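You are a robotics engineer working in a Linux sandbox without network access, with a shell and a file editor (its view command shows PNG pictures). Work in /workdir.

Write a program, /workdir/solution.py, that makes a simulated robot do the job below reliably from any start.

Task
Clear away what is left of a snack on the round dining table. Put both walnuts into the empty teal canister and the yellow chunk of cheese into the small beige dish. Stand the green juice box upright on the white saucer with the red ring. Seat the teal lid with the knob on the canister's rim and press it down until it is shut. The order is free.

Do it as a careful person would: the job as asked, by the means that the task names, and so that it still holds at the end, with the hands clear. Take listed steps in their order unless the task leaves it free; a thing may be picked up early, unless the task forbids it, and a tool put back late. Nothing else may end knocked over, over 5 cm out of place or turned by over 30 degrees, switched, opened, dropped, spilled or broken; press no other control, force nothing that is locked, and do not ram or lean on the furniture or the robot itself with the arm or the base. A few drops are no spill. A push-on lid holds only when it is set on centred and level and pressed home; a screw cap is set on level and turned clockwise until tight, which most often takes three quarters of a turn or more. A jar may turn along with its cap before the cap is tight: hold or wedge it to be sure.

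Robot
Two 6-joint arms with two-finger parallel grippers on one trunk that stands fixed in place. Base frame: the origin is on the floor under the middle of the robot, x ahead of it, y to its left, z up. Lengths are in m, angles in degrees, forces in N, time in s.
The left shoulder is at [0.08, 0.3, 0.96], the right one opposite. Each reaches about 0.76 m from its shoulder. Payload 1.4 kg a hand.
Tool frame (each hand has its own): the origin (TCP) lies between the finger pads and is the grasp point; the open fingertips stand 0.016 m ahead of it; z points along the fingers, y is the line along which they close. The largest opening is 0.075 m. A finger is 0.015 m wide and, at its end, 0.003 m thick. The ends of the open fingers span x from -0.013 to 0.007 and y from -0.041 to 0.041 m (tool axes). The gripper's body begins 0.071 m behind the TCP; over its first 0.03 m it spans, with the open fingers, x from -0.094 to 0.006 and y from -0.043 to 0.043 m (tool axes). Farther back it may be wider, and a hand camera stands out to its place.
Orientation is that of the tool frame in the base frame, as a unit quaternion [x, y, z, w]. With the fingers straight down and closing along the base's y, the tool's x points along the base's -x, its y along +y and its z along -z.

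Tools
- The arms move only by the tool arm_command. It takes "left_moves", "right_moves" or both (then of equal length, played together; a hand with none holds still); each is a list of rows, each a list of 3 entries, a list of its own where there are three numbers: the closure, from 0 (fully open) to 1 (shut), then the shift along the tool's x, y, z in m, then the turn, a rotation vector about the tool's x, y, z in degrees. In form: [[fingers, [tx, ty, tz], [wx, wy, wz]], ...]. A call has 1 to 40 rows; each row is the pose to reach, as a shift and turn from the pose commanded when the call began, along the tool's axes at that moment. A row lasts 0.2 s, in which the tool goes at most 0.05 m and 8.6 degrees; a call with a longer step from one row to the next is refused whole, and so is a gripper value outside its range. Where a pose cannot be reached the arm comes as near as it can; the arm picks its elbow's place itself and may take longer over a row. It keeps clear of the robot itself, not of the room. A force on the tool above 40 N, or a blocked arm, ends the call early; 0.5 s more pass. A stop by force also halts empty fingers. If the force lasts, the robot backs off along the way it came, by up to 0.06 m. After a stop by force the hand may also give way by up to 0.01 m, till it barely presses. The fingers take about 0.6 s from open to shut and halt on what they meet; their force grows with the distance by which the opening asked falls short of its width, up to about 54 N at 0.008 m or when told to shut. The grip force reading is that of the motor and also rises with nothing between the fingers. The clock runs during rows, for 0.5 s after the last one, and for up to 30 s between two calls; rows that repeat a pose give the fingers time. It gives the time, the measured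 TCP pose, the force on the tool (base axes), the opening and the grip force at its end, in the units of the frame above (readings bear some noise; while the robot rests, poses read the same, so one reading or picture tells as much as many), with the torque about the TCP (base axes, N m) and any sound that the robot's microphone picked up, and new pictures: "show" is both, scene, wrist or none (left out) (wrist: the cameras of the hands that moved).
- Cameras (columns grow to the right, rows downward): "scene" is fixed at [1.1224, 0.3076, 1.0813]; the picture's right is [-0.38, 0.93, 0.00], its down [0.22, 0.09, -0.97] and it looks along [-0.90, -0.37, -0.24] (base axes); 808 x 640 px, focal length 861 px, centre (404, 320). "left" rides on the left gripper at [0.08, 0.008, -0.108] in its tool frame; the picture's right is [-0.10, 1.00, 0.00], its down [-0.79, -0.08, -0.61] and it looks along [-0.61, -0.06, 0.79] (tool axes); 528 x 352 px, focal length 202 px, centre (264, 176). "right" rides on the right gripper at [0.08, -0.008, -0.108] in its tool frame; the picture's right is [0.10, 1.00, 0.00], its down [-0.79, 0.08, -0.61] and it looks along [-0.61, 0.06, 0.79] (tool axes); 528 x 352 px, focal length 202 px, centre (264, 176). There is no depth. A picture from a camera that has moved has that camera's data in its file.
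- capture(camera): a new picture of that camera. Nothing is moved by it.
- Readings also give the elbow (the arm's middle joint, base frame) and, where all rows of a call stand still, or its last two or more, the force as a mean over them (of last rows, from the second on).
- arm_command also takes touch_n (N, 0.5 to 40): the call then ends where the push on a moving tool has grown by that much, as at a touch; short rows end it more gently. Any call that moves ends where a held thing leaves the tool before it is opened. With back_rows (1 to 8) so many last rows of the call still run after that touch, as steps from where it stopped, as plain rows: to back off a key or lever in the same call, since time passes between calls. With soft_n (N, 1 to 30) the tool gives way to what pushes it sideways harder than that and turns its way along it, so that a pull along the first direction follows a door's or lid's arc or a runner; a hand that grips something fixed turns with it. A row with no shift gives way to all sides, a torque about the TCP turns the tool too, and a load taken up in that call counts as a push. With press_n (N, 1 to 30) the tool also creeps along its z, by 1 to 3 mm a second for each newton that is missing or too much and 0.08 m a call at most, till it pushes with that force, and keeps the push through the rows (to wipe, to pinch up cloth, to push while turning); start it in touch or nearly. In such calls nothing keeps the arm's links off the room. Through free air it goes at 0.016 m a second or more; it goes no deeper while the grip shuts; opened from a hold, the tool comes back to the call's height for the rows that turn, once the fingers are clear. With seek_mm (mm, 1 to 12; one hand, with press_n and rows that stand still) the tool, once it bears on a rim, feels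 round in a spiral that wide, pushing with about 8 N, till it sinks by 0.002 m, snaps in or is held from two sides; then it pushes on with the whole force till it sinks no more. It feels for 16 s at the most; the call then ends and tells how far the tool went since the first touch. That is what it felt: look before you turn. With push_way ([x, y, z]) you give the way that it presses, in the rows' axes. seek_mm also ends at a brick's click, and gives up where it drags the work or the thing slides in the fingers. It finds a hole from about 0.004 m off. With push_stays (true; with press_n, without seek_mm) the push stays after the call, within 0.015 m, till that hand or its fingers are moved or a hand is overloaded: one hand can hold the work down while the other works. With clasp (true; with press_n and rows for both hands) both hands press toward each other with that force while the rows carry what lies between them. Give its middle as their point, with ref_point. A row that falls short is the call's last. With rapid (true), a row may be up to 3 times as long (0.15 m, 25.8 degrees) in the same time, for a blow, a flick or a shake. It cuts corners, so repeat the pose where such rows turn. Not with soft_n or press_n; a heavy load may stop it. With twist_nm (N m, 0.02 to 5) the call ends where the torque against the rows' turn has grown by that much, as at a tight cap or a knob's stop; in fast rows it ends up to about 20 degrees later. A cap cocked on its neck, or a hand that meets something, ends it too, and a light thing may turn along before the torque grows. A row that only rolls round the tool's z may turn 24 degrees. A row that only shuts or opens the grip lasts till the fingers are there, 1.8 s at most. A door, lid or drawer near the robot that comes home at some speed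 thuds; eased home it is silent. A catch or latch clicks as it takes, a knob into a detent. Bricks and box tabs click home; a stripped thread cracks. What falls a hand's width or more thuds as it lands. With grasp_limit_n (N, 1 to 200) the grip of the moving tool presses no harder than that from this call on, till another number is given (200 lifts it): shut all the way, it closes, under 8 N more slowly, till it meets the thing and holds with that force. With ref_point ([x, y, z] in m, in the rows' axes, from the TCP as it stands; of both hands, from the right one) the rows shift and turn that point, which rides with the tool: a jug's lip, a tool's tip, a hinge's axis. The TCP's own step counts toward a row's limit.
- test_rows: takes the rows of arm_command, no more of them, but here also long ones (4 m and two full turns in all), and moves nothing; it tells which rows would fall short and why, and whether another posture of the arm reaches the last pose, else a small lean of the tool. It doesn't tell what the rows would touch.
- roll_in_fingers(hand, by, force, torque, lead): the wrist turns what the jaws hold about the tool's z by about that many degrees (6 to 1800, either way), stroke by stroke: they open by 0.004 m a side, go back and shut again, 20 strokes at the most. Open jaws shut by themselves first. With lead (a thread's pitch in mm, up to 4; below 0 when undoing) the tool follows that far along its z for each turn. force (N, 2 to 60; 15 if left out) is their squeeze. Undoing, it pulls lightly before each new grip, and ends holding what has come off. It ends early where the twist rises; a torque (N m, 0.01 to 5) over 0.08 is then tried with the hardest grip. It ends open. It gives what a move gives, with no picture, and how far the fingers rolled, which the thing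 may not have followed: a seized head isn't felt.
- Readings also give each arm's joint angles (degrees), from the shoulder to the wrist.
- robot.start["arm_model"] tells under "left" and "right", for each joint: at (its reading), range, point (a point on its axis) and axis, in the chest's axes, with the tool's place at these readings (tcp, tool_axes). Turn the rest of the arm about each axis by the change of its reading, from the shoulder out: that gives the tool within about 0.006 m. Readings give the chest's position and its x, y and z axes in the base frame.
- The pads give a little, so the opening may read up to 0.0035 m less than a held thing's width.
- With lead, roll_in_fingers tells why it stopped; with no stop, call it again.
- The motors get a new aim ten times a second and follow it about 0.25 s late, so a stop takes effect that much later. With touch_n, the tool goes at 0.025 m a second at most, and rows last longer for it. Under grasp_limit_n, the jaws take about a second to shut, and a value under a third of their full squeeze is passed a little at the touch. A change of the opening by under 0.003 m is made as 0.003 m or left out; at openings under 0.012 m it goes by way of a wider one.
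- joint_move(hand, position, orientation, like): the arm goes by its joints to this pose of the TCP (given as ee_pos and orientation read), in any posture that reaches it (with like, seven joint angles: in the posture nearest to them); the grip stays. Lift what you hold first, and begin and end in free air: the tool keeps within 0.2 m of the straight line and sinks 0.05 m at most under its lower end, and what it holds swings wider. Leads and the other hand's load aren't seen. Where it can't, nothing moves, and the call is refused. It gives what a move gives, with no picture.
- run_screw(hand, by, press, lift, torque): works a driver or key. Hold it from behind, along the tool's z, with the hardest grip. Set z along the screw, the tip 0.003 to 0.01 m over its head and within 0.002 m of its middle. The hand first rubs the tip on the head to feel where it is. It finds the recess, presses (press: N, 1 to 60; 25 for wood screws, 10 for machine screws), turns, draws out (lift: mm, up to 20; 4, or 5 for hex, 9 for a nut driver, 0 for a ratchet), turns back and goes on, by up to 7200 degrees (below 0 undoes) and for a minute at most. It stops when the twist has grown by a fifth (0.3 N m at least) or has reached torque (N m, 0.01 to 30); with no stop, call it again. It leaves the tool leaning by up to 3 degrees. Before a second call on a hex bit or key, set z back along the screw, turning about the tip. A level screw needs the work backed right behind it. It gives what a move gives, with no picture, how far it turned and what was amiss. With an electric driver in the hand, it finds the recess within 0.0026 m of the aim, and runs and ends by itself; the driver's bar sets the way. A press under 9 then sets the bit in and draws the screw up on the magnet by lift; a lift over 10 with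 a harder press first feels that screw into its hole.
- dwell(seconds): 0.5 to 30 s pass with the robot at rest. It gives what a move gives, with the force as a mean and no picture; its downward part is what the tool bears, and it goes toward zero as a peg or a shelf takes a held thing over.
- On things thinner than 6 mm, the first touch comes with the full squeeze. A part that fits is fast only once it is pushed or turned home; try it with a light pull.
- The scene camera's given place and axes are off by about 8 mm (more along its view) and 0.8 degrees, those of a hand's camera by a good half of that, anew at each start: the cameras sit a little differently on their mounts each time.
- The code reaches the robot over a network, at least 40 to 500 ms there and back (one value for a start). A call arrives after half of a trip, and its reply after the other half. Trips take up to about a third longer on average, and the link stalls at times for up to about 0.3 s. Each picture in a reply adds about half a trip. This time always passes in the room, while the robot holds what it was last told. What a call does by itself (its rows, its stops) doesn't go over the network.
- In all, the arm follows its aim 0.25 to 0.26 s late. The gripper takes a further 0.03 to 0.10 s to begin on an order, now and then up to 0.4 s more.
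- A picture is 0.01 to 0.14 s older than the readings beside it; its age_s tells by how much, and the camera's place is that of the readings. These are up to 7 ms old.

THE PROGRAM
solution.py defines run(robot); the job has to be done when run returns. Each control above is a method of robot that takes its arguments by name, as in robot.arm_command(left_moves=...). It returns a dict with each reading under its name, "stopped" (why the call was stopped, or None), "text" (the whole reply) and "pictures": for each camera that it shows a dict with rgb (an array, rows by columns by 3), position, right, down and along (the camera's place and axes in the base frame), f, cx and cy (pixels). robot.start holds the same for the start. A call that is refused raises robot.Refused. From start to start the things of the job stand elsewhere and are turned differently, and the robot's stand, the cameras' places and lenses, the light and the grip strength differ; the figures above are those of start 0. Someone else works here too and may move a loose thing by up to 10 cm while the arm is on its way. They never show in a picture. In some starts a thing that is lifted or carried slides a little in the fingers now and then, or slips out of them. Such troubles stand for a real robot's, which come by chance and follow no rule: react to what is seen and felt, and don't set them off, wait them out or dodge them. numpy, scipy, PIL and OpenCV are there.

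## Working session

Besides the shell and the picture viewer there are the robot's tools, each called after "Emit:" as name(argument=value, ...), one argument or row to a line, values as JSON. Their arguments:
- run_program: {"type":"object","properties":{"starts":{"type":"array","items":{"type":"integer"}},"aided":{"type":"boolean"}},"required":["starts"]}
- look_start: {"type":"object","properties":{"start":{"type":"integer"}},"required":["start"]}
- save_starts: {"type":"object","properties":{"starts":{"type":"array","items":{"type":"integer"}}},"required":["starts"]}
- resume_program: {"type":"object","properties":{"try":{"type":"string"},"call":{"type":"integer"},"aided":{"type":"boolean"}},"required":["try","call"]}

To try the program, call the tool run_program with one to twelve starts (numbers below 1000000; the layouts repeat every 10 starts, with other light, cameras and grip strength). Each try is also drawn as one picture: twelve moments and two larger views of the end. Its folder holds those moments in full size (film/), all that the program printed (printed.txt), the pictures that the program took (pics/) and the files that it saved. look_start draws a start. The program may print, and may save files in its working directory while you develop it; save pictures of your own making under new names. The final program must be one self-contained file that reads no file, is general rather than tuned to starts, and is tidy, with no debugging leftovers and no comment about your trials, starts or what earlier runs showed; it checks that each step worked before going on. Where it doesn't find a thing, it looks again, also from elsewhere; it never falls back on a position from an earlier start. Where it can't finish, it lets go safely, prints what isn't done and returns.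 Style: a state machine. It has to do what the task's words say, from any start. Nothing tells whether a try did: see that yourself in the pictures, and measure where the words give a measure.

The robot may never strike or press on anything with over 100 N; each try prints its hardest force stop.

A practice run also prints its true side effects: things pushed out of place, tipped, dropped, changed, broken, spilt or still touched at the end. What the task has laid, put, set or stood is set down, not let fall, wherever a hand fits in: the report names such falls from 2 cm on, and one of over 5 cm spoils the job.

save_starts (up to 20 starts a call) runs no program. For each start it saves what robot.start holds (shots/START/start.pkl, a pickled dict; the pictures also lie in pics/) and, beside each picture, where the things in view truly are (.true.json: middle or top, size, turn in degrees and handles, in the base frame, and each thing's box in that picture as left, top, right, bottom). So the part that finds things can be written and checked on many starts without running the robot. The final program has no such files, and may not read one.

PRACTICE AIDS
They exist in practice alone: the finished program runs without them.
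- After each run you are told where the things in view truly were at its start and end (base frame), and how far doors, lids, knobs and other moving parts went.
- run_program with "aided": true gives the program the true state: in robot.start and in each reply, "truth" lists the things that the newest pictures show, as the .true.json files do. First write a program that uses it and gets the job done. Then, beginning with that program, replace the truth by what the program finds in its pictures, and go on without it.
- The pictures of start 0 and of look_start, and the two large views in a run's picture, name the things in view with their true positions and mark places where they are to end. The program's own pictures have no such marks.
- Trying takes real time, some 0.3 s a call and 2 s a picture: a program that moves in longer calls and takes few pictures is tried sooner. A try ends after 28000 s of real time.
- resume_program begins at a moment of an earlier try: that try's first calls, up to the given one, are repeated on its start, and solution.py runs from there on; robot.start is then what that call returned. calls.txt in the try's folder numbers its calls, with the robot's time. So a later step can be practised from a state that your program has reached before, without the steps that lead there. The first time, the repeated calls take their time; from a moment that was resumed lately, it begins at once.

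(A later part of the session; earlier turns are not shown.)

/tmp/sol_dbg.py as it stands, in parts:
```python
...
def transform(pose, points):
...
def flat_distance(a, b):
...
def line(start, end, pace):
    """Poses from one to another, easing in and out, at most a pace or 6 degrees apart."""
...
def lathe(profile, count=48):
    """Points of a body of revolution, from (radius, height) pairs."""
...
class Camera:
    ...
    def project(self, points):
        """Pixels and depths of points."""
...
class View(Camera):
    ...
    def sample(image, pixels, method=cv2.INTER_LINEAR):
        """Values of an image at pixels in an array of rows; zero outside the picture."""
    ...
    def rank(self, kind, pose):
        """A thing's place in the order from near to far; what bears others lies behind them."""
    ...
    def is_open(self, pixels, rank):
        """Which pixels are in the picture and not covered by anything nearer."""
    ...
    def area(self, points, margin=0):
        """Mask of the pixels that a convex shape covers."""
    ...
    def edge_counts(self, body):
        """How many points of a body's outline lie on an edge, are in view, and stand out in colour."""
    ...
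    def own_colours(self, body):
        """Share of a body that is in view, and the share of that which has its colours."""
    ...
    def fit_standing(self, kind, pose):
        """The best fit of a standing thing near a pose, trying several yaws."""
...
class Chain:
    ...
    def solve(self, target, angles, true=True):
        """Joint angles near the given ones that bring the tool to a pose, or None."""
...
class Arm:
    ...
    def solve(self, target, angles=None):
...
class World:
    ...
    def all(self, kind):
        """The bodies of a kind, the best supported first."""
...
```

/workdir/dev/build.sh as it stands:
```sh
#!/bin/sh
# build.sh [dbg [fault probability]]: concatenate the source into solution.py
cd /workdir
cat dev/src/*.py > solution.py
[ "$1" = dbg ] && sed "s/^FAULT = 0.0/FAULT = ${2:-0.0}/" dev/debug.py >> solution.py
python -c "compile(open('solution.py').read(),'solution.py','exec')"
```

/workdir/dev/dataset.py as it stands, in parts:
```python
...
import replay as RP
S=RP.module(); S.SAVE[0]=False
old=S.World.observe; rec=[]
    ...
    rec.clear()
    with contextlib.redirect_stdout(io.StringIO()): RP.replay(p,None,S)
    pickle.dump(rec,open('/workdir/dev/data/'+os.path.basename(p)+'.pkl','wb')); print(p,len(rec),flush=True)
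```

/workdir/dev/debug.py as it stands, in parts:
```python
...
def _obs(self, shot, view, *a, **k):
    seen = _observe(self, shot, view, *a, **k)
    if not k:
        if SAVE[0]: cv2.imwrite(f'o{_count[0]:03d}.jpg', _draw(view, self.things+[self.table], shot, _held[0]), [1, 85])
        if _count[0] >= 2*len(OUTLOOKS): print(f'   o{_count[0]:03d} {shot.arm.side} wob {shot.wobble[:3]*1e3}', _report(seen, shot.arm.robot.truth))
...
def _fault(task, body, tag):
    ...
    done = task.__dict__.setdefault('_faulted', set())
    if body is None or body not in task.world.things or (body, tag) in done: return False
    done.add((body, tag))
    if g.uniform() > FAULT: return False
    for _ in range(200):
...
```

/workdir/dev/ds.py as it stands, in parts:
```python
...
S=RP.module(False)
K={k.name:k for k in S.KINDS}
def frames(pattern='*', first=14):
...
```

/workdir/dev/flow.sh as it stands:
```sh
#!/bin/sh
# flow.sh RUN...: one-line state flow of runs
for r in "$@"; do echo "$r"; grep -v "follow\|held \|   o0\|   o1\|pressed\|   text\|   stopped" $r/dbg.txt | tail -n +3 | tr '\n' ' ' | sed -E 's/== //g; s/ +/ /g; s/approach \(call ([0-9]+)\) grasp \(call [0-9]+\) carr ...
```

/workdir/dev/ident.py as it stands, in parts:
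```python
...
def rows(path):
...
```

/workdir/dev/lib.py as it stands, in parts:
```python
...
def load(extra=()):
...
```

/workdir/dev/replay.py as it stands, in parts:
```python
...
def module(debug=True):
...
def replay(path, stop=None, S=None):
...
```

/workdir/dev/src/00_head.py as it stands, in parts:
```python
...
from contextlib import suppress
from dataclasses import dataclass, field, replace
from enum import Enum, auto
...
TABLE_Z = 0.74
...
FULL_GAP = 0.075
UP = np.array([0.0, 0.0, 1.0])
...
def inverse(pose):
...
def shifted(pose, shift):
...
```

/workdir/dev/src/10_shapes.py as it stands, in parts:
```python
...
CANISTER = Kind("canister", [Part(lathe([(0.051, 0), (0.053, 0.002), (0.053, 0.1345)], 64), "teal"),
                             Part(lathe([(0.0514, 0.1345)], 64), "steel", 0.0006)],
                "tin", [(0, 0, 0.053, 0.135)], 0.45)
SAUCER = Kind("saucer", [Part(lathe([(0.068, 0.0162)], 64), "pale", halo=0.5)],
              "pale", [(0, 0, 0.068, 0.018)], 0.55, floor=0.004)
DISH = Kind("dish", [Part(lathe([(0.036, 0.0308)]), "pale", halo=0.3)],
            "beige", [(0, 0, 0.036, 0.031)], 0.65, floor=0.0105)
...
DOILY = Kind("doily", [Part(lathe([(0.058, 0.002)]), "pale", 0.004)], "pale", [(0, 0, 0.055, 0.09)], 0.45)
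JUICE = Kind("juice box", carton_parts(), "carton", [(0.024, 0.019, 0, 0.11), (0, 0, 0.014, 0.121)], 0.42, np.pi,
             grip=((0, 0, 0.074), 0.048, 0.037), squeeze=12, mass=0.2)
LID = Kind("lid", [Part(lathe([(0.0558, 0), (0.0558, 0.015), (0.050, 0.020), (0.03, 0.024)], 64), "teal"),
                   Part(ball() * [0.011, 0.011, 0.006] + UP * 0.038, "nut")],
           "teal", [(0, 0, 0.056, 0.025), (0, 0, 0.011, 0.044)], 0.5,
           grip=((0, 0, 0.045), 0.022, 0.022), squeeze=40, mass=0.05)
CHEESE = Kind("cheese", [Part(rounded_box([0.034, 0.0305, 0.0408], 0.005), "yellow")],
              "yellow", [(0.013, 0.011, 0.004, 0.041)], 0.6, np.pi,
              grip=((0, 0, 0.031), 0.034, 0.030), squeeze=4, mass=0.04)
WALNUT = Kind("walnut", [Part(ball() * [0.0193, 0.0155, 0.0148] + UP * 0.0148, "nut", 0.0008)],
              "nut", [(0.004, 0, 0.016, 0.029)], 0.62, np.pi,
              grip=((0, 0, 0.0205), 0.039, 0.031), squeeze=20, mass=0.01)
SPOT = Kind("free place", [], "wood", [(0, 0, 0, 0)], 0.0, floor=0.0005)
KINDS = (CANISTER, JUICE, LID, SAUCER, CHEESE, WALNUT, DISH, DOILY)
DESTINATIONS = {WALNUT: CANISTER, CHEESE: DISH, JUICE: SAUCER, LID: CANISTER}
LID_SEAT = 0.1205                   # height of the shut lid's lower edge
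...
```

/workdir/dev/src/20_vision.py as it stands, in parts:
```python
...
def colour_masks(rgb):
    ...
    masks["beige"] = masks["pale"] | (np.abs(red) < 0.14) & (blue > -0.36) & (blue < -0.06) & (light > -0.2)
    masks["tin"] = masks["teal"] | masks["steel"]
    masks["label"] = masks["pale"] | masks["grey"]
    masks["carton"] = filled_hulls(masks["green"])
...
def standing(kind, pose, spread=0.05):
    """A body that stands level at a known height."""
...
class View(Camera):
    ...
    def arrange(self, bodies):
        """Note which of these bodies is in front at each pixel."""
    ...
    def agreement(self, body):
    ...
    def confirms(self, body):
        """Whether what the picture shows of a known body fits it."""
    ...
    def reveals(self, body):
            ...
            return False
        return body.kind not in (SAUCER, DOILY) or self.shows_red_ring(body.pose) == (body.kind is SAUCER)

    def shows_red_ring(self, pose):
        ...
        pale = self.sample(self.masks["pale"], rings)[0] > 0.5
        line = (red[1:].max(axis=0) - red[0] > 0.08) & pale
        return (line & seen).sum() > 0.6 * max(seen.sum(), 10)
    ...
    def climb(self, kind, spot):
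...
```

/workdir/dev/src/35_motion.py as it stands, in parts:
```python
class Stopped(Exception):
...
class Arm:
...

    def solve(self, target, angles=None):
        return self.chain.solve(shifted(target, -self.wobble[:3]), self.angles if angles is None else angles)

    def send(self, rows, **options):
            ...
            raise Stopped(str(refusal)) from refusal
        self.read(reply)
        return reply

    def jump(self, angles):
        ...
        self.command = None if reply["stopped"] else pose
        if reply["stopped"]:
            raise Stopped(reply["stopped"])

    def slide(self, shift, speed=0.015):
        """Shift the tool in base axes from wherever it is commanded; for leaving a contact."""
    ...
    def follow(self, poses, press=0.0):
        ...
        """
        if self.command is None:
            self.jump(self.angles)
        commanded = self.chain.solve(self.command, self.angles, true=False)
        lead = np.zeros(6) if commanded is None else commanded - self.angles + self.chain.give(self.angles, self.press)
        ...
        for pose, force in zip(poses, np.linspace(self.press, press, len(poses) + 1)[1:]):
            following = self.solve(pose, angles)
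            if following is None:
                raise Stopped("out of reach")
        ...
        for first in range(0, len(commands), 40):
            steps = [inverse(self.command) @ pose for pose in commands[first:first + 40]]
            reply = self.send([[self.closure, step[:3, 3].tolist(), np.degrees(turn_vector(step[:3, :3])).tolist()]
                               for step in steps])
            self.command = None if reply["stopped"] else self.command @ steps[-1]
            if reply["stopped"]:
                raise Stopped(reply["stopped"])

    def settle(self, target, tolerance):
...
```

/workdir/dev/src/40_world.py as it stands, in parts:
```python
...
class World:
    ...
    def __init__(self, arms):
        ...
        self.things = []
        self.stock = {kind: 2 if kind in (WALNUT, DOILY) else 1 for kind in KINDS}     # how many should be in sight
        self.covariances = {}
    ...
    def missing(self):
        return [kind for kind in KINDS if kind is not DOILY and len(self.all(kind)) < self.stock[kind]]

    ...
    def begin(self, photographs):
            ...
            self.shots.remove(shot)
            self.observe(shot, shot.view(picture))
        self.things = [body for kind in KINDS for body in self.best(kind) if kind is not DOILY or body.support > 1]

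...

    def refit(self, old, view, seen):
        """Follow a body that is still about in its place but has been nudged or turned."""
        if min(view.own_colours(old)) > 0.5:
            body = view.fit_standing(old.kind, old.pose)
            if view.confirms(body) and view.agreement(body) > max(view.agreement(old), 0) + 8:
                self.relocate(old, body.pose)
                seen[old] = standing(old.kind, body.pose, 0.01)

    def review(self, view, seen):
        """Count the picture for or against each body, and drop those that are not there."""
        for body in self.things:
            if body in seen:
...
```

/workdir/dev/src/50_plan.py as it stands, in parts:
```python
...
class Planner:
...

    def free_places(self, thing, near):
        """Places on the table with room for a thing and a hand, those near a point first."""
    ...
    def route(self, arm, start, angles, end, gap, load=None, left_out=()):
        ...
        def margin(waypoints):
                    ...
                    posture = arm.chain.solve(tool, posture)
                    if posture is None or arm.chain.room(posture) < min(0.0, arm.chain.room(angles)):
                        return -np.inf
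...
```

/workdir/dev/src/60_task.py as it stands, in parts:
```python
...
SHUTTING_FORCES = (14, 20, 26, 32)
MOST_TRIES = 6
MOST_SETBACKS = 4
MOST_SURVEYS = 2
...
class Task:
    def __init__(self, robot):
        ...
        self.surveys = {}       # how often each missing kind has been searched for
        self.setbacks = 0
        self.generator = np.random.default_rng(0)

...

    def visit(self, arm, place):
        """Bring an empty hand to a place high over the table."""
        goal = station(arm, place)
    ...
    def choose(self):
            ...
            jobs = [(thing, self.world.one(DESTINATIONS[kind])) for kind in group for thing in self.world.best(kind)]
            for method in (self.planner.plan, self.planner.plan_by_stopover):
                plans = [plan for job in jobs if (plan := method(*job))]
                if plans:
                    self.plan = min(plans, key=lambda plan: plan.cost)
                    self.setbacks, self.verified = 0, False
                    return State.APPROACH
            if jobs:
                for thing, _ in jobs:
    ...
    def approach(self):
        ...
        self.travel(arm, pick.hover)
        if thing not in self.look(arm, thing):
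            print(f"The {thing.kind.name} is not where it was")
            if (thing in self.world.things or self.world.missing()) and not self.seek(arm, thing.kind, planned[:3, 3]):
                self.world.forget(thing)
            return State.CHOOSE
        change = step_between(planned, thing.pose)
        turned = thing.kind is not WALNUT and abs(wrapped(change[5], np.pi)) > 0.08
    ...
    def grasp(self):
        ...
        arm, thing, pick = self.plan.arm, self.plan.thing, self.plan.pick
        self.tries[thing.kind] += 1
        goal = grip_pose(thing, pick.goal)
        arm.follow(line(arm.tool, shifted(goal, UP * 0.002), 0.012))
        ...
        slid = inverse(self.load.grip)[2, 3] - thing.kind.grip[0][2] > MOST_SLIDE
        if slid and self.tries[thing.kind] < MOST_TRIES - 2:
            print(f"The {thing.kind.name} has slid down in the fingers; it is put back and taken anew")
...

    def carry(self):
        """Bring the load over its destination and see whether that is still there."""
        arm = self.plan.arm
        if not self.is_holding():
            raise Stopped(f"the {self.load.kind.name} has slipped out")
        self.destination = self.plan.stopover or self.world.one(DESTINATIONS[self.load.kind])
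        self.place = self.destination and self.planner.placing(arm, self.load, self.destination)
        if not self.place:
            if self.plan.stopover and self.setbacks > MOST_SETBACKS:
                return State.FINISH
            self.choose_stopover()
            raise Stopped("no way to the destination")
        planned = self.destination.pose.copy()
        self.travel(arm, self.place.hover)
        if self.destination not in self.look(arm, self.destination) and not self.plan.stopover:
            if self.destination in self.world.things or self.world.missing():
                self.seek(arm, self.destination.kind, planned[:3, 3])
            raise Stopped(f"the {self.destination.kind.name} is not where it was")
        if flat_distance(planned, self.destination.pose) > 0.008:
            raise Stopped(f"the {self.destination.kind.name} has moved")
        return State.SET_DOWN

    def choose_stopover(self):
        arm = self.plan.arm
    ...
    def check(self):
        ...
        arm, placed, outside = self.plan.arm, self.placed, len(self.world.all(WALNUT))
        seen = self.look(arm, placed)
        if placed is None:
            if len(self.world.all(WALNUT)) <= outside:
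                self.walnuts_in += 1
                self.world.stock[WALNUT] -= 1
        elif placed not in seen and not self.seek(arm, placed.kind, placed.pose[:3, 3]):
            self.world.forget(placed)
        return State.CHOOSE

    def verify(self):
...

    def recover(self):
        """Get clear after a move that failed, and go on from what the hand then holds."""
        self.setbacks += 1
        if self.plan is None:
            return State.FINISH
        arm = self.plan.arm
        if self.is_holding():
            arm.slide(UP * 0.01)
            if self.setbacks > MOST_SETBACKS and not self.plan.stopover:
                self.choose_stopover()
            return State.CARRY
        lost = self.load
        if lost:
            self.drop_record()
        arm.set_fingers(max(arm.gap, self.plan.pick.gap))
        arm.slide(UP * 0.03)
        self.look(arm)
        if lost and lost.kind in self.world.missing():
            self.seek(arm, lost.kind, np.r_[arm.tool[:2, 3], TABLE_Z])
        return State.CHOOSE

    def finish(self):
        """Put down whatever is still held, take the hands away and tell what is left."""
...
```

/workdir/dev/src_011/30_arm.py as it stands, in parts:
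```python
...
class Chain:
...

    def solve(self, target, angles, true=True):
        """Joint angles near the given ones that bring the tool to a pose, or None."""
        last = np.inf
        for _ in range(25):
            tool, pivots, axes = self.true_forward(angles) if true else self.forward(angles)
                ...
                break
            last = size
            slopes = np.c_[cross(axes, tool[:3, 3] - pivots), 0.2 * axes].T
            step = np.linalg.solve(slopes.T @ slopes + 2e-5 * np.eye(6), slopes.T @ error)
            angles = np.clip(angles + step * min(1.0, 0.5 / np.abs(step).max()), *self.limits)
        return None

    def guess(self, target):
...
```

```bash
cd /workdir; sed -i 's/cut -c1-2600/cut -c1-${W:-1500}/' dev/flow.sh; W=2300 sh dev/flow.sh runs/013_start40 runs/013_start44; echo; sed -n '/== carry (call 60)/,/== check/p' runs/013_start41/dbg.txt | cut -c1-200
```

```text
runs/013_start40
juice box[ 38.5 -20.4] right y-16 t10 c1.79 FAULT juice box [59.6 28.6] approach@46 The juice box gone juice box[ 38.7 -20.4] right y-16 t10 c1.79 FAULT juice box [-57.3 16.5] approach@50 The juice box gone juice box[ 38.6 -20.4] right y-17 t10 c1.79 AGCS@57 ck cheese[ 49.2 -25.9] right y-5 t10 c2.21 AGCS@85 ck walnut[42.2 6.4] left y-67 t0 c5.19 FAULT walnut [ 43.8 -23.8] approach@109 The walnut gone walnut[63.1 -9.2] right y45 t32 c2.27 FAULT walnut [-26.4 -28.3] walnut[ 60.5 -12. ] right y47 t25 c2.00 approach@114 The walnut gone walnut[63.1 -9. ] right y57 t39 c2.46 FAULT walnut [-44.9 -53.5] walnut[ 58.6 -14.4] right y56 t25 c2.24 approach@119 The walnut gone walnut[63. -9.2] right y6 t32 c2.57 FAULT walnut [-33.7 -5.4] approach@123 The walnut gone walnut[63.2 -9.4] right y49 t32 c2.32 AGCS@128 ck walnut[50.6 1.2] left y-12 t18 c2.62 FAULT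 walnut [ 3.4 -29.3] approach@153 The walnut gone walnut[50.4 1. ] left y-24 t18 c2.60 FAULT walnut [25.1 24.4] approach@158 The walnut gone walnut[50.4 1. ] left y-16 t18 c2.61 FAULT walnut [35.3 63.7] choose@162 survey@162 walnut[50.4 0.9] left y-24 t18 c2.67 AGCS@207 ck choose@233 survey@233 SURVEY: something holds the arm back recover@269 choose@273 survey@273 REFUSED arm_command row 1 steps farther than a row can; nothing moved SURVEY: row 1 steps farther than a row can; nothing moved recover@274 lid[59.5 24. ] left y-15 t18 c1.81 approach@278 REFUSED arm_command row 1 steps farther than a row can; nothing moved APPROACH: row 1 steps farther than a row can; nothing moved recover@279 lid[59.5 24. ] left y-15 t18 c1.81 approach@283 REFUSED arm_command row 1 steps farther than a row can; nothing moved APPROACH: row 1 steps farther than a row can; nothing moved recover@284 lid[59.5 24. ] left y-15 t18 c1.81 approach@288 REFUSED arm_command row 1 steps farther than a row can; nothing moved APPROACH: row 1 steps farther than a row can; nothing moved recover@289 lid[59.5 24. ] left y-15 t18 c1.81 approach@293 REFUSED arm_command row 1 steps farther than a row can; nothing moved APPROACH: row 1 steps farther than a row can; nothing moved recover@294 lid[59.5 24. ] left y-15 t18 c1.81 approach@298 REFUSED arm_command row 1 steps farther than a row can; nothing moved APPROACH: row 1 steps farther than a row can; nothing moved

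runs/013_start44
juice box[ 49.2 -14.2] right y-35 t18 c1.95 approach@46 grasp@50 FAULT saucer [-17.4 -58. ] carry@58 CARRY: the saucer gone recover@61 FAULT saucer [ 13.4 -52.6] carry@62 CARRY: the saucer gone recover@66 carry@67 set_down@71 ck cheese[ 52.7 -21.1] right y-62 t18 c2.31 FAULT cheese [28. 24.8] approach@80 The cheese gone cheese[ 52.6 -21.2] right y-61 t18 c2.30 FAULT cheese [-15.9 84.5] approach@84 The cheese gone cheese[ 52.8 -21. ] right y-63 t18 c2.32 approach@88 grasp@92 FAULT dish [29.3 8.5] carry@100 CARRY: the dish has moved recover@103 carry@104 set_down@108 ck walnut[ 57.9 -10.6] left y-56 t45 c4.05 FAULT walnut [23.3 22.2] approach@117 The walnut gone walnut[ 57.7 -11.3] left y-60 t45 c4.25 FAULT walnut [ 16.3 -19.6] walnut[37.7 11.1] left y33 t45 c4.31 approach@122 grasp@126 FAULT canister [ 29.5 -67.2] carry@133 CARRY: the canister gone recover@142 FAULT canister [-25.2 -17.5] carry@143 CARRY: the canister has moved recover@147 carry@148 set_down@152 ck walnut[ 58. -10.7] left y-53 t45 c4.07 approach@160 grasp@164 FAULT canister [ 24.8 -47.3] carry@173 CARRY: the canister gone recover@179 carry@180 CARRY: the canister gone recover@187 carry@188 CARRY: the canister gone recover@195 carry@196 CARRY: the canister gone recover@203 carry@204 CARRY: the canister gone recover@211 carry@212 set_down@216 ck walnut[56.9 -9.9] left y-56 t39 c3.39 FAULT walnut [ 21.4 -57.5] walnut[ 59.1 -15.7] right y-36 t32 c2.80 approach@225 The walnut gone walnut[56.8 -9.4] left y-54 t39 c3.20 approach@230 grasp@235 carry@245 CARRY: the canister gone recover@251 carry@252 CARRY: the canister gone recover@259 carry@260 CARRY: the canister gone recover@267 carry@268 CARRY: the canister gone recover@275 carry@276 CARRY: the canister gone recover@283 carry@284 set_down@288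 ck walnut[ 57.2 -10.4] left y-55 t45 c4.03 approach@297 grasp@301 FAULT canister [-21.9 -16.6] carry@309 CARRY: the canister has moved recover@312 carry@313 CARRY: the canister gone recover@320 carry@321 CARRY: the canister gone recover@328 carry@329 CARRY: the canister gone recover@336 carry@337 CARRY: the canister gone recover@344 carry@345 set_down@349 ck walnut[ 57. -10.2] left y-58 t45 c4.03 FAULT walnut [ 28.8 -73.6] walnut[ 59.9 -17.6] right y-42 t39 c3.10 approach@358 The walnut gone walnut[56.8 -9.7] 


== carry (call 60)
      follow 12 err [-1.4  1.7 -5.1] 0.7° F [ 5.  -3.9 -2. ]
   held fit d [ 0.2 -0.2  0.8] [ 0.1  0.8 -0.1] lean 1.4 z 45.0 gap 36.1 juice box(4.3,-2.4,1°) [([0.787, 0.905], 0)]
   o017 left wob [-0.6 -1.6 -0.5] cheese(-3.0,-4.9,0°) walnut(-0.8,-4.4,-21°) dish(-2.2,-3.8)
      follow 32 err [ 0.2  0.9 -2. ] 0.3° F [ 1.1 -2.7 -1.5]
   held fit d [-0.  -0.  -0.3] [ 0.1 -0.2  0.2] lean 1.5 z 158.7 gap 36.1 juice box(2.2,-3.4,0°) [([0.9, 1.018], 0)]
   o018 left wob [0.2 0.2 0. ] canister(0.7,-2.7) walnut(-0.6,-1.5,-3°) walnut(-0.9,-4.1,-20°) doily@0.714,-0.216 doily@0.481,-0.018
      follow 34 err [-1.   0.3 -0.6] 0.5° F [-3.3 -1.1 -4. ]
   held fit d [ 0.1  0.1 -0. ] [-0.2  0.  -0.3] lean 1.8 z 159.6 gap 36.1 juice box(5.0,-4.4,2°) [([0.903, 1.021], 0)]
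   o019 left wob [ 0.4 -0.5 -0.1] lid(2.5,-3.2) cheese(-2.8,-4.9,0°) walnut(-0.6,-1.7,-3°) doily@0.714,-0.216 doily@0.480,-0.023
CARRY: the saucer is not where it was
== recover (call 69)
== carry (call 70)
CARRY: no way to the destination
== recover (call 70)
== carry (call 71)
      follow 41 err [-1.   0.5  2.6] 0.3° F [-3.5  5.2 -2.6]
   held fit d [ 0.1 -0.3 -0.1] [0.3 0.  0.4] lean 0.3 z 24.7 gap 36.1 juice box(1.3,-6.9,1°) [([0.766, 0.885], 2)]
   o020 left wob [0.5 0.8 0.1] cheese(-2.7,-5.0,0°) dish(-2.0,-4.0) doily(-8.7,-6.5)
== set_down (call 76)
      follow 2 err [ 1.9 -2.4  6.4] 0.6° F [ 2.1 -1.4 -1. ]
   held fit d [-0.2  0.1 -0.4] [-0.1 -0.5 -0.2] lean 1.1 z 20.5 gap 36.1 juice box(1.2,-6.5,1°) [([0.761, 0.881], 2)]
   o021 left wob [0.3 0.5 0.1] cheese(-2.6,-5.0,0°) dish(-1.9,-4.0) doily(-8.5,-6.6)
      follow 1 err [-0.3 -0.7  4.1] 0.5° F [-10.   13.4  -2. ]
      follow 1 err [-0.8 -0.2  3.8] 0.4° F [-1.4  0.9 -0.8]
      follow 1 err [-0.3  1.1 -1.5] 0.3° F [-0.3 -3.3 -1.3]
      follow 3 err [-1.5  1.7 -2.5] 0.6° F [-2.1  4.2 -0.3]
      follow 4 err [-1.4  1.9 -3.3] 0.6° F [-9.4 12.7  1.2]
      follow 13 err [ 0.1  0.1 -4.8] 0.5° F [ 1.2 -2.  -2.1]
== check (call 86)
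```

```bash
cd /workdir; python - <<'EOF'
import pickle, numpy as np
np.set_printoptions(precision=3,suppress=True,linewidth=200)
def show(run,a,b):
    s,log=pickle.load(open(f'runs/{run}/log.pkl','rb')); print(run)
    for i,(n,k,r) in enumerate(log,1):
        if a<=i<=b and n!='capture' and n!='dwell':
            if isinstance(r,str): print(i,n,'REFUSED',r,[ (x,np.array(v[0][1])) for x,v in k.items() if 'moves' in x]); continue
            side='left' if 'left_moves' in k or k.get('hand')=='left' else 'right'
            print(i,n,side,len(k.get(side+'_moves',[])),r[side+'_ee_pos'],r[side+'_joint angles'],r[side+'_force'],[l[:150] for l in r['text'].split('\n') if not l.startswith(('time_s','left_','right_','chest')) and l])
show('013_start40',262,276); show('013_start48',204,213); show('013_start41',371,379)
s,log=pickle.load(open('runs/013_start40/log.pkl','rb')); print(s['arm_model']['left']['range'])
EOF
```

```text
013_start40
263 arm_command right 10 [0.3064, -0.1318, 0.9726] [33.0, 12.5, 0.0, 92.0, 72.4, 87.2, -1.7] [-2.6, -1.6, -2.1] ["right joints allow a turn about the tool's z of: [120.0, -120.0]"]
266 arm_command right 16 [0.2914, -0.0861, 0.9829] [38.6, 7.6, 0.0, 95.1, 68.3, 92.8, 45.2] [3.4, 2.1, 1.6] ["right joints allow a turn about the tool's z of: [70.0, -170.0]"]
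269 arm_command right 27 [0.395, -0.1737, 0.9872] [21.1, 16.3, 0.0, 83.2, 71.8, 78.7, -55.1] [-3.7, 0.0, -2.5] ["right joints allow a turn about the tool's z of: [180.0, -60.0]"]
270 arm_command left 1 [0.2558, 0.478, 0.9987] [-41.3, 4.0, 0.0, 95.6, 76.0, 91.7, 0.8] [-0.8, -1.9, -0.5] ["left joints allow a turn about the tool's z of: [120.0, -120.0]"]
271 arm_command left 2 [0.2564, 0.478, 1.0268] [-41.3, 5.0, 0.0, 88.1, 82.6, 91.7, 0.8] [-3.8, -4.1, -5.2] ["left joints allow a turn about the tool's z of: [120.0, -120.0]"]
274 arm_command REFUSED row 1 steps farther than a row can; nothing moved [('right_moves', array([0.025, 0.066, 0.011]))]
275 arm_command left 1 [0.2567, 0.4784, 1.0272] [-41.3, 5.1, 0.0, 87.9, 82.6, 91.7, 0.8] [-1.4, -1.4, -2.2] ["left joints allow a turn about the tool's z of: [120.0, -120.0]"]
276 arm_command left 2 [0.2564, 0.4781, 1.0482] [-41.2, 6.1, 0.0, 81.9, 87.7, 91.7, 0.8] [-1.9, -2.6, -2.1] ['left hand out of reach, approached as far as the arm can: row 2 (row 2: joint 4 at its end (1 is at the shoulder); short by 0.01 m and 0.0 degrees)', "left joints allow a turn about the tool's z of: [120.0, -120.0]"]
013_start48
204 arm_command right 10 [0.4693, 0.1832, 0.8674] [49.7, 61.7, 0.0, 44.3, 31.7, 91.0, 4.3] [6.0, 8.2, 0.6] ["right joints allow a turn about the tool's z of: [110.0, -120.0]"]
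205 arm_command right 2 [0.469, 0.1832, 0.8679] [49.7, 61.6, 0.0, 44.4, 31.8, 90.8, 4.3] [5.8, 6.9, 0.0] ["right joints allow a turn about the tool's z of: [110.0, -120.0]"]
206 arm_command right 9 [0.467, 0.1795, 0.921] [49.6, 64.1, 0.0, 27.0, 47.8, 90.8, 4.3] [-4.4, -4.4, -3.3] ["right joints allow a turn about the tool's z of: [110.0, -120.0]"]
209 arm_command left 1 [0.2543, 0.4662, 1.0001] [-39.6, 5.5, 0.0, 94.2, 79.6, 92.1, 2.5] [1.7, 2.0, 1.4] ["left joints allow a turn about the tool's z of: [130.0, -120.0]"]
210 arm_command left 2 [0.2549, 0.4659, 1.0315] [-39.5, 5.6, 0.0, 86.7, 86.1, 92.1, 2.6] [-3.5, -4.0, -4.9] ["left joints allow a turn about the tool's z of: [130.0, -120.0]"]
213 arm_command left 1 [0.2551, 0.4659, 1.0321] [-39.5, 5.6, 0.0, 86.5, 86.2, 92.1, 2.6] [-3.1, -2.5, -2.6] ["left joints allow a turn about the tool's z of: [130.0, -120.0]"]
013_start41
371 arm_command right 15 [0.3181, -0.0756, 0.9786] [39.1, 15.6, 0.0, 86.2, 69.3, 93.3, 28.0] [3.1, 3.1, 1.7] ["right joints allow a turn about the tool's z of: [90.0, -150.0]"]
374 arm_command right 22 [0.4079, -0.1795, 0.9494] [20.7, 19.8, 0.0, 87.1, 65.5, 81.3, -53.8] [-4.1, -1.1, -0.8] ["right joints allow a turn about the tool's z of: [180.0, -60.0]"]
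377 arm_command right 21 [0.3897, -0.1353, 1.0051] [26.2, 19.0, 0.0, 75.8, 72.0, 92.8, 13.5] [-2.5, -1.9, -1.1] ["right joints allow a turn about the tool's z of: [100.0, -140.0]"]
378 arm_command right 1 [0.3897, -0.1353, 1.0051] [26.2, 19.0, 0.0, 75.8, 72.0, 92.8, 13.5] [-2.4, -2.0, -1.6] ["right joints allow a turn about the tool's z of: [100.0, -140.0]"]
379 arm_command right 2 [0.3889, -0.136, 1.0356] [26.2, 20.4, 0.0, 66.7, 79.5, 92.8, 13.5] [-7.3, -4.3, -5.9] ["right joints allow a turn about the tool's z of: [100.0, -140.0]"]
[[-148.0, 173.0], [-88.0, 118.0], [0.0, 0.0], [2.0, 175.0], [-88.0, 88.0], [2.0, 178.0], [-118.0, 118.0]]
```

```bash
cd /workdir; export OMP_NUM_THREADS=1; cat > /tmp/r48.py <<'EOF'
import sys,io,contextlib,traceback; sys.path.insert(0,'/workdir/dev')
import replay as RP, numpy as np
S=RP.module(); S.FAULT=.5; S.SAVE[0]=False
with contextlib.redirect_stdout(io.StringIO()): S,task=RP.replay('/workdir/runs/013_start48',208,S)
np.set_printoptions(precision=3)
arm=task.arms[1]; goal=S.station(arm,S.PARKING)
w=task.planner.route(arm,arm.tool,arm.angles,goal,arm.gap); print([p[:3,3] for p in w],arm.wobble)
ang=arm.angles
for a,b in S.pairwise(w):
    for p in S.line(a,b,.04):
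        n=arm.solve(p,ang); print(p[:3,3],None if n is None else np.degrees(n).round(0))
        if n is None: sys.exit()
        ang=n
EOF
python /tmp/r48.py | tail -8 & 
grep -n "canister is not where" runs/013_start44/dbg.txt | head -3; awk '/== carry \(call 180\)/,/== carry \(call 188\)/' runs/013_start44/dbg.txt | cut -c1-200; wait
```

```text
121:CARRY: the canister is not where it was
163:CARRY: the canister is not where it was
172:CARRY: the canister is not where it was
== carry (call 180)
      follow 17 err [ 0.  -0.4 -0.6] 0.3° F [ 0.6 -1.2  1. ]
   held same d [0. 0. 0.] [0. 0. 0.] lean 20.5 z 156.3 gap 33.3 walnut(-1.9,6.2,-10°) [([0.74, 0.779], 165), ([0.888, 0.93], 20)]
   o047 left wob [-0.  -1.   0.1] lid(-2.2,7.0) doily@0.686,-0.239 saucer(0.4,5.0) juice box(-0.5,4.4,0°)
      follow 15 err [ 0.2  0.  -0.1] 0.2° F [0.7 0.2 1.1]
   held fit d [-2.5  0.7  4.8] [-0.5  0.6  0.5] lean 20.9 z 156.4 gap 33.3 walnut(3.5,2.6,-11°) [([0.74, 0.779], 165), ([0.891, 0.933], 20)]
   o048 left wob [-0.2  0.2 -0.1] dish(3.5,3.6) doily@0.686,-0.239 doily@0.917,-0.060 saucer(0.3,5.2) juice box(-0.5,4.4,0°) cheese(3.1,3.5,0°) canister(-2.0,6.3)
CARRY: the canister is not where it was
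== recover (call 187)
== carry (call 188)
[array([0.477, 0.167, 0.908]), array([0.477, 0.167, 0.92 ]), array([ 0.26, -0.48,  1.  ]), array([ 0.26, -0.48,  1.  ])] [-0.001 -0.002 -0.002  0.001  0.001  0.   ]
[0.477 0.167 0.914] [50. 66. 21. 51. 91.  4.]
[0.477 0.167 0.92 ] None
```

```bash
cd /workdir; python dev/montage.py /tmp/m.png 2 0.55 runs/013_start44/o04[78].jpg runs/013_start41/o01[78].jpg
```

```text
(no output)
```

View /tmp/m.png

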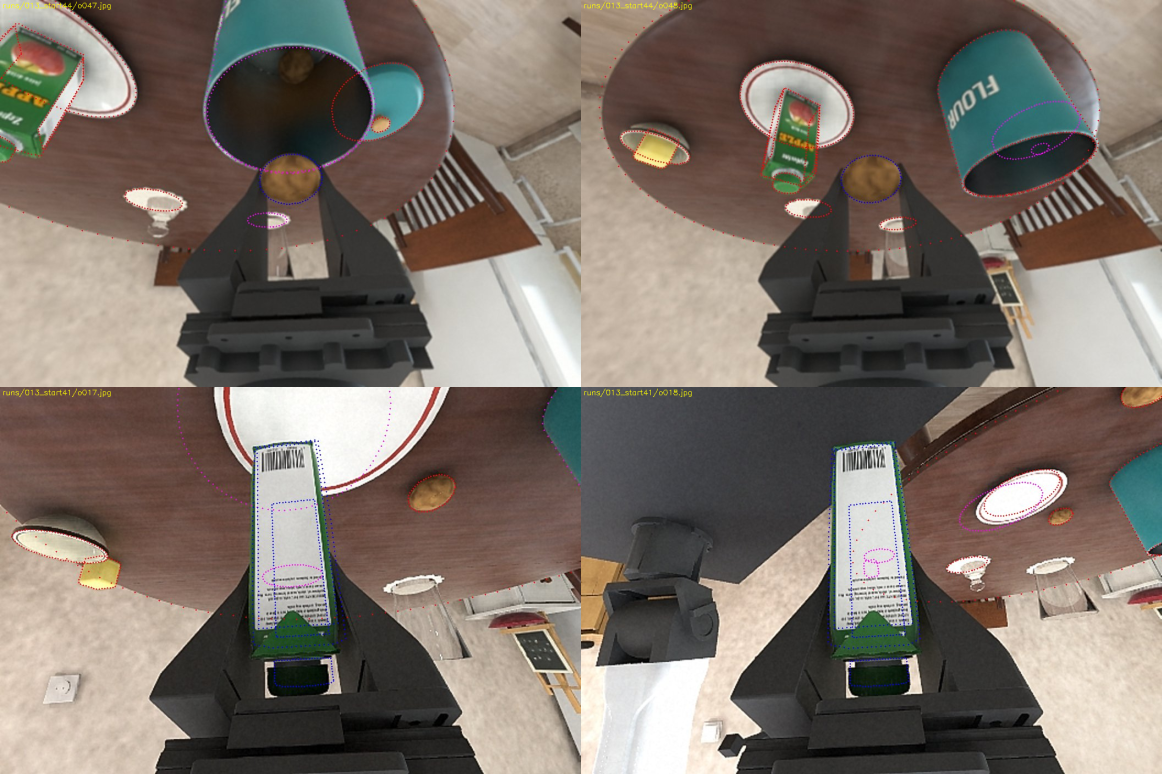

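```bash
cd /workdir; export OMP_NUM_THREADS=1; sed -i 's/^S=RP.module(); S.SAVE\[0\]=False/S=RP.module(); S.SAVE[0]=False; S.FAULT=float(os.environ.get("FAULT",0)); STOP=int(os.environ.get("STOP",0)) or None/; s/RP.replay(p,None,S)/RP.replay(p,STOP,S)/' dev/dataset.py; export FAULT=0.5 STOP=235; (python dev/dataset.py runs/013_start44 runs/013_start48 & python dev/dataset.py runs/013_start41 runs/013_start40; wait)
cat > /tmp/c.py <<'EOF'
import sys; sys.path.insert(0,'/workdir/dev')
from ds import *
import collections
np.set_printoptions(precision=2,suppress=True,linewidth=200)
R=collections.defaultdict(list)
for name,v,bodies,r in frames(first=0):
    for b in bodies:
        if b.kind in (S.SAUCER,S.DOILY) and b.was_seen and v.own_colours(b)[0]>.5:
            t=[t for t in r['truth'] if t['name']=='saucer']
            true=bool(t) and np.linalg.norm(b.pose[:2,3]-t[0]['centre'][:2])<.04
            c=v.fit_standing(S.SAUCER,b.pose)
            rings=np.array([v.project(S.transform(c.pose,S.lathe([(.0595+e,.0135)])))[0] for e in (-.015,-.002,0,.002)])
            seen=v.is_open(rings,v.rank(S.SAUCER,c.pose)).all(0); red=v.sample(v.redness,rings); pale=v.sample(v.masks['pale'],rings)[0]>.5
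            m,e,_=v.edge_counts(c)
            R[true].append([(((red[1:].max(0)-red[0]>th)&pale&seen).sum()/max(seen.sum(),10)) for th in (.08,.05,.03)]+[m/max(e,1)])
        if b.kind is S.CANISTER and S.flat_distance(v.pose,b.pose)<.15 and .3<v.own_colours(b)[0] and v.own_colours(b)[1]<.72 and v.edge_counts(b)[0]>30:
            sm=cv2.GaussianBlur(v.rgb,(0,0),.8); body=np.median(sm[295:330,200:330].reshape(-1,3),axis=0); L=np.log((sm+3)/(body+3))
            m=v.area(S.transform(b.pose,b.kind.parts[1].points))&~v.hand&(v.masks['tin']==0); q=lambda a: np.percentile(a[m],[10,50,90])
            print(name[4:],'%.2f'%v.own_colours(b)[1],'red',q(L[...,0]-L[...,1]),'blue',q(L[...,2]-L[...,1]),'light',q(L[...,1]),'wood %.2f'%v.masks['wood'][m].mean())
for k,a in R.items(): print('saucer' if k else 'doily',len(a),'\n',np.percentile(a,[0,2,10,50,90,98,100],axis=0).T)
EOF
python /tmp/c.py
```

```text
/workdir/runs/013_start41 63
/workdir/runs/013_start44 60
/workdir/runs/013_start48 58
/workdir/runs/013_start40 61
start27:65 0.64 red [0.04 0.19 0.29] blue [-0.48 -0.3  -0.15] light [-0.54 -0.35 -0.06] wood 0.00
start36:4 0.64 red [-0.03  0.03  0.05] blue [-0.07 -0.06 -0.05] light [0.21 0.44 0.56] wood 0.00
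start36:5 0.65 red [-0.04  0.01  0.03] blue [-0.05 -0.04 -0.03] light [0.24 0.63 0.82] wood 0.00
start36:6 0.62 red [-0.03  0.01  0.03] blue [-0.05 -0.04 -0.03] light [0.22 0.38 0.55] wood 0.00
start22:37 0.60 red [0.05 0.25 0.4 ] blue [-0.71 -0.34 -0.16] light [-0.59 -0.31 -0.21] wood 0.00
start29:31 0.63 red [-0.09  0.26  0.4 ] blue [-0.8  -0.45  0.07] light [-0.72 -0.41  0.26] wood 0.00
start33:36 0.71 red [0.01 0.16 0.26] blue [-0.41 -0.24 -0.1 ] light [-0.5  -0.31 -0.12] wood 0.00
start33:37 0.62 red [0.09 0.22 0.3 ] blue [-0.5  -0.32 -0.16] light [-0.51 -0.31 -0.13] wood 0.00
start44:41 0.67 red [0.06 0.23 0.34] blue [-0.62 -0.32 -0.13] light [-0.63 -0.47 -0.19] wood 0.00
start44:47 0.60 red [0.08 0.23 0.33] blue [-0.59 -0.33 -0.16] light [-0.61 -0.45 -0.22] wood 0.00
start44:49 0.61 red [0.07 0.24 0.33] blue [-0.58 -0.34 -0.15] light [-0.63 -0.45 -0.21] wood 0.00
start44:51 0.60 red [0.07 0.23 0.33] blue [-0.59 -0.33 -0.15] light [-0.61 -0.45 -0.22] wood 0.00
start44:53 0.61 red [0.08 0.23 0.32] blue [-0.57 -0.33 -0.15] light [-0.6  -0.44 -0.2 ] wood 0.00
saucer 312 
 [[0.   0.   0.23 0.98 1.   1.   1.  ]
 [0.   0.   0.63 1.   1.   1.   1.  ]
 [0.   0.   0.74 1.   1.   1.   1.  ]
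 [0.65 0.72 0.9  0.99 1.   1.11 1.34]]
doily 432 
 [[0.   0.   0.   0.   0.43 0.68 0.88]
 [0.   0.   0.   0.05 0.5  0.81 1.  ]
 [0.   0.   0.   0.09 0.57 0.9  1.  ]
 [0.   0.   0.   0.12 0.44 1.72 5.98]]
```

```bash
cd /workdir/dev; cat t_plan.py; python - <<'EOF'
from sub import *
sub('20_vision.py',
('''    masks["tin"] = masks["teal"] | masks["steel"]
''','''    masks["tin"] = masks["teal"] | masks["steel"] | (light < 0) & ~masks["wood"] & ~masks["green"]
'''),
('''        return body.kind not in (SAUCER, DOILY) or self.shows_red_ring(body.pose) == (body.kind is SAUCER)
''','''        if body.kind is SAUCER:
            return self.shows_red_ring(body.pose) or matched > 0.85 * expected
        return body.kind is not DOILY or not self.shows_red_ring(body.pose)
'''),
('''red[0] > 0.08) & pale''','''red[0] > 0.06) & pale'''))
sub('10_shapes.py', ('''KINDS = (CANISTER, JUICE, LID, SAUCER, CHEESE, WALNUT, DISH, DOILY)
''','''KINDS = (CANISTER, JUICE, LID, SAUCER, CHEESE, WALNUT, DISH)
'''))
sub('40_world.py',
('''DOILY) else 1 for kind in KINDS}''','''DOILY) else 1 for kind in (*KINDS, DOILY)}'''),
('''if kind is not DOILY and len(self.all(kind))''','''if len(self.all(kind))'''),
('''            self.observe(shot, shot.view(picture))
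        self.things = [body for kind in KINDS for body''','''            self.observe(shot, shot.view(picture), kinds=self.stock)
        self.things = [body for kind in self.stock for body'''))
between('40_world.py','    def refit(','    def review(','''    def refit(self, old, view, seen):
        """Follow a body that is still near its place, even where only a part of it shows."""
        view.arrange([body for body in self.things if body is not old])
        climbed = shifted(view.climb(old.kind, old.pose[:2, 3])[1], UP * (old.pose[2, 3] - TABLE_Z))
        body = max((view.fit_standing(old.kind, pose) for pose in (old.pose, climbed)), key=view.agreement)
        if view.confirms(body) and view.agreement(body) > max(view.agreement(old), 0) + 12:
            self.relocate(old, body.pose)
            seen[old] = standing(old.kind, body.pose, 0.01)
        view.arrange(self.things)

''')
sub('30_arm.py',
('''    def solve(self, target, angles, true=True):
        """Joint angles near the given ones that bring the tool to a pose, or None."""
        last = np.inf
''','''    def solve(self, target, angles, true=True, slack=0.0):
        """Joint angles near the given ones that bring the tool to a pose, or within a slack of it; else None."""
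        last, nearest = np.inf, None
'''),
('''            last = size
''','''            last, nearest = size, angles
'''),
('''*self.limits)
        return None
''','''*self.limits)
        return nearest if last < slack else None
'''))
sub('35_motion.py',
('''    def solve(self, target, angles=None):
        return self.chain.solve(shifted(target, -self.wobble[:3]), self.angles if angles is None else angles)
''','''    def solve(self, target, angles=None, slack=0.0):
        return self.chain.solve(shifted(target, -self.wobble[:3]), self.angles if angles is None else angles, slack=slack)
'''),
('''self.solve(pose, angles)
''','''self.solve(pose, angles, 0.005)
'''),
('''        if self.command is None:
            self.jump(self.angles)
''','''        if self.command is None:
            self.jump(self.angles)
'''),
('''            steps = [inverse(self.command) @ pose for pose in commands[first:first + 40]]
''','''            rows = commands[first:first + 40]
            steps, self.command = [inverse(self.command) @ pose for pose in rows], None
'''),
('''            self.command = None if reply["stopped"] else self.command @ steps[-1]
            if reply["stopped"]:
                raise Stopped(reply["stopped"])
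''','''            if reply["stopped"]:
                raise Stopped(reply["stopped"])
            self.command = rows[-1]
'''),
('''        self.read(reply)
        self.command = None if reply["stopped"] else pose
''','''        self.read(reply)
        self.command, self.press = None if reply["stopped"] else pose, 0.0
'''))
sub('50_plan.py',
('''arm.chain.room(posture) < min(0.0, arm.chain.room(angles)):''','''arm.chain.room(posture) < min(LEAST_ROOM / 2, arm.chain.room(angles) - 0.01):'''),
('''    def free_places(''','''    def plan_next(self, jobs):
        """The easiest of some jobs; those go first that the juice box would hinder once it is on the saucer."""
        plans = [plan for job in jobs if (plan := self.plan(*job))]
        juice, saucer = next((job for job in jobs if job[0].kind is JUICE), (None, None))
        urgent = []
        if juice:
            later = copy(self.world)
            later.things = [replace(body, pose=saucer.pose) if body is juice else body for body in later.things]
            for plan in plans:
                if plan.thing is not juice:
                    hindered = Planner(later).plan(plan.thing, later.one(DESTINATIONS[plan.thing.kind]))
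                    if hindered is None or hindered.cost > plan.cost + 0.3:
                        urgent.append(plan)
        plans = urgent or plans or [plan for job in jobs if (plan := self.plan_by_stopover(*job))]
        return min(plans, key=lambda plan: plan.cost, default=None)

    def free_places('''))
sub('00_head.py', ('from dataclasses import','from copy import copy\nfrom dataclasses import'))
sub('60_task.py',
('MOST_TRIES = 6','MOST_TRIES = 10'),
('MOST_SETBACKS = 4','MOST_CARRIES = 5'),
('''        self.setbacks = 0
''','''        self.carries = 0        # how often the present load has been brought to a destination
'''),
('''            for method in (self.planner.plan, self.planner.plan_by_stopover):
                plans = [plan for job in jobs if (plan := method(*job))]
                if plans:
                    self.plan = min(plans, key=lambda plan: plan.cost)
                    self.setbacks, self.verified = 0, False
                    return State.APPROACH
''','''            if plan := self.planner.plan_next(jobs):
                self.plan, self.carries, self.verified = plan, 0, False
                self.tries[plan.thing.kind] += 1
                return State.APPROACH
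'''),
('''        if thing not in self.look(arm, thing):
            print(f"The {thing.kind.name} is not where it was")
            if (thing in self.world.things or self.world.missing()) and not self.seek(arm, thing.kind, planned[:3, 3]):
                self.world.forget(thing)
            return State.CHOOSE
''','''        if not self.sees(arm, thing):
            return State.CHOOSE
'''),
('''        self.tries[thing.kind] += 1
        goal''','''        goal'''),
('''self.tries[thing.kind] < MOST_TRIES - 2''','''self.tries[thing.kind] < MOST_TRIES // 2'''),
('''    def visit(self, arm, place):
''','''    def sees(self, arm, thing):
        """Whether a picture shows a thing about where it was. If not, it is looked for, and forgotten if in vain."""
        place = thing.pose[:3, 3].copy()
        if thing in self.look(arm, thing):
            return True
        print(f"The {thing.kind.name} does not show where it was")
        thing.support = min(thing.support, 1)
        if (thing in self.world.things or thing.kind in self.world.missing()) and not self.seek(arm, thing.kind, place):
            self.world.forget(thing)
        return False

    def visit(self, arm, place):
'''),
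('''        seen = self.look(arm, placed)
        if placed is None:
            if len(self.world.all(WALNUT)) <= outside:
                self.walnuts_in += 1
                self.world.stock[WALNUT] -= 1
        elif placed not in seen and not self.seek(arm, placed.kind, placed.pose[:3, 3]):
            self.world.forget(placed)
        return State.CHOOSE
''','''        if placed:
            self.sees(arm, placed)
            return State.CHOOSE
        self.look(arm)
        if len(self.world.all(WALNUT)) <= outside:
            self.walnuts_in += 1
            self.world.stock[WALNUT] -= 1
        return State.CHOOSE
'''))
between('60_task.py','    def carry(self):','    def choose_stopover(','''    def carry(self):
        """Bring the load over its destination and see whether that is still there; else over a free place."""
        arm = self.plan.arm
        if not self.is_holding():
            raise Stopped(f"the {self.load.kind.name} has slipped out")
        self.carries += 1
        self.destination = self.plan.stopover or self.world.one(DESTINATIONS[self.load.kind])
        self.place = self.destination and self.planner.placing(arm, self.load, self.destination)
        if not self.place or self.carries == MOST_CARRIES:
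            self.choose_stopover()
            return State.CARRY if self.plan.stopover and self.carries < 2 * MOST_CARRIES else State.FINISH
        planned = self.destination.pose.copy()
        self.travel(arm, self.place.hover)
        if self.plan.stopover:
            return State.SET_DOWN
        if self.sees(arm, self.destination) and flat_distance(planned, self.destination.pose) < 0.008:
            return State.SET_DOWN
        return State.CARRY

''')
between('60_task.py','    def recover(self):','    def finish(','''    def recover(self):
        """Get clear after a move that failed, and go on from what the hands then hold."""
        if self.world.table is None:
            return State.FINISH
        if self.is_holding():
            self.plan.arm.slide(UP * 0.01)
            return State.CARRY if self.carries < 2 * MOST_CARRIES else State.FINISH
        lost = self.load
        if lost:
            self.drop_record()
            self.plan.arm.set_fingers(self.plan.pick.gap)
        for arm in self.arms:
            if arm.tool[2, 3] < OVER_ALL + 0.02:
                arm.set_fingers(max(arm.gap, self.plan.pick.gap) if self.plan else FULL_GAP)
                arm.slide(UP * 0.03)
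                self.look(arm)
        if lost and lost.kind in self.world.missing():
            self.seek(self.plan.arm, lost.kind, np.r_[self.plan.arm.tool[:2, 3], TABLE_Z])
        return State.CHOOSE

''')
sub('debug.py', ('''    if not k:
''','''    if len(k.get('kinds', KINDS)) > 4:
'''),
('''    if body is None or body not in task.world.things or (body, tag) in done: return False
    done.add((body, tag))
''','''    if body is None or body not in task.world.things: return False
    key = (body.kind, task.walnuts_in * (WALNUT in (body.kind, getattr(tag, 'kind', 0))), getattr(tag, 'kind', 0))
    if key in done: return False
    done.add(key)
'''))
s=open('dataset.py').read().replace('if not k:',"if len(k.get('kinds',S.KINDS))>4:"); open('dataset.py','w').write(s)
s=open('ds.py').read().replace('for k in S.KINDS}','for k in (*S.KINDS,S.DOILY)}'); open('ds.py','w').write(s)
EOF
sh build.sh dbg 0.5; cd ..; OMP_NUM_THREADS=1 python dev/t_conf.py canister
```

```text
import sys, pickle, time; sys.path.insert(0,'/workdir/dev')
import numpy as np
from lib import load
from layouts import layout
S=load(); globals().update({k:v for k,v in vars(S).items() if not k.startswith('__')})
np.set_printoptions(precision=2,suppress=True,linewidth=160)
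K={'walnut':WALNUT,'canister':CANISTER,'cheese chunk':CHEESE,'nut dish':DISH,'juice box':JUICE,'saucer':SAUCER,'lid':LID,'starched lace doily':DOILY}
class R: pass
def make(n):
    r=R(); r.start=pickle.load(open(f'shots/{n}/start.pkl','rb'))
    arms=[Arm(r,s) for s in ('left','right')]; w=World(arms)
    w.things=[standing(K[t['name']],on_table(*t['centre'][:2],np.radians(t['yaw']))) for t in layout(n) if t['name'] in K]
    lid=w.one(LID); w.table=standing(TABLE,on_table(*lid.pose[:2,3]+[.174,-.37]))
    return w
if __name__=='__main__':
  for n in map(int,sys.argv[1:]):
    w=make(n); P=Planner(w)
    for b in w.things:
        if b.kind in DESTINATIONS:
            t=time.time(); d=w.one(DESTINATIONS[b.kind]); p=P.plan(b,d); t=time.time()-t
            if p is None: print(n,b.kind.name,b.pose[:2,3],'NONE',f'{t:.1f}s',[len(P.picks(a,b,b)) for a in w.arms]); continue
            ld=Load(b.kind,inverse(p.pick.goal)@b.pose,p.width); pl=P.placings(p.arm,ld,d,b)[0]
            print(n,f'{b.kind.name:10s}',b.pose[:2,3],p.arm.side,f'pick yaw {np.degrees(yaw_of(p.pick.goal)):.0f} tilt {180-np.degrees(lean_of(p.pick.goal)):.0f} room {p.arm.chain.room(p.pick.angles):.2f} c {p.pick.cost:.2f} | place yaw {np.degrees(yaw_of(pl.goal)):.0f} tilt {180-np.degrees(lean_of(pl.goal)):.0f} z {pl.goal[2,3]:.3f} room {p.arm.chain.room(pl.angles):.2f} c {pl.cost:.2f}  {t:.1f}s')
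kind: in view, confirmed, refuted, revealed {'juice box': [231, 223, 0, 150], 'saucer': [214, 207, 0, 153], 'cheese': [196, 179, 0, 143], 'walnut': [354, 329, 0, 313], 'doily': [446, 419, 0, 293], 'canister': [279, 260, 0, 168], 'dish': [160, 147, 0, 83], 'lid': [223, 201, 0, 147]}
```

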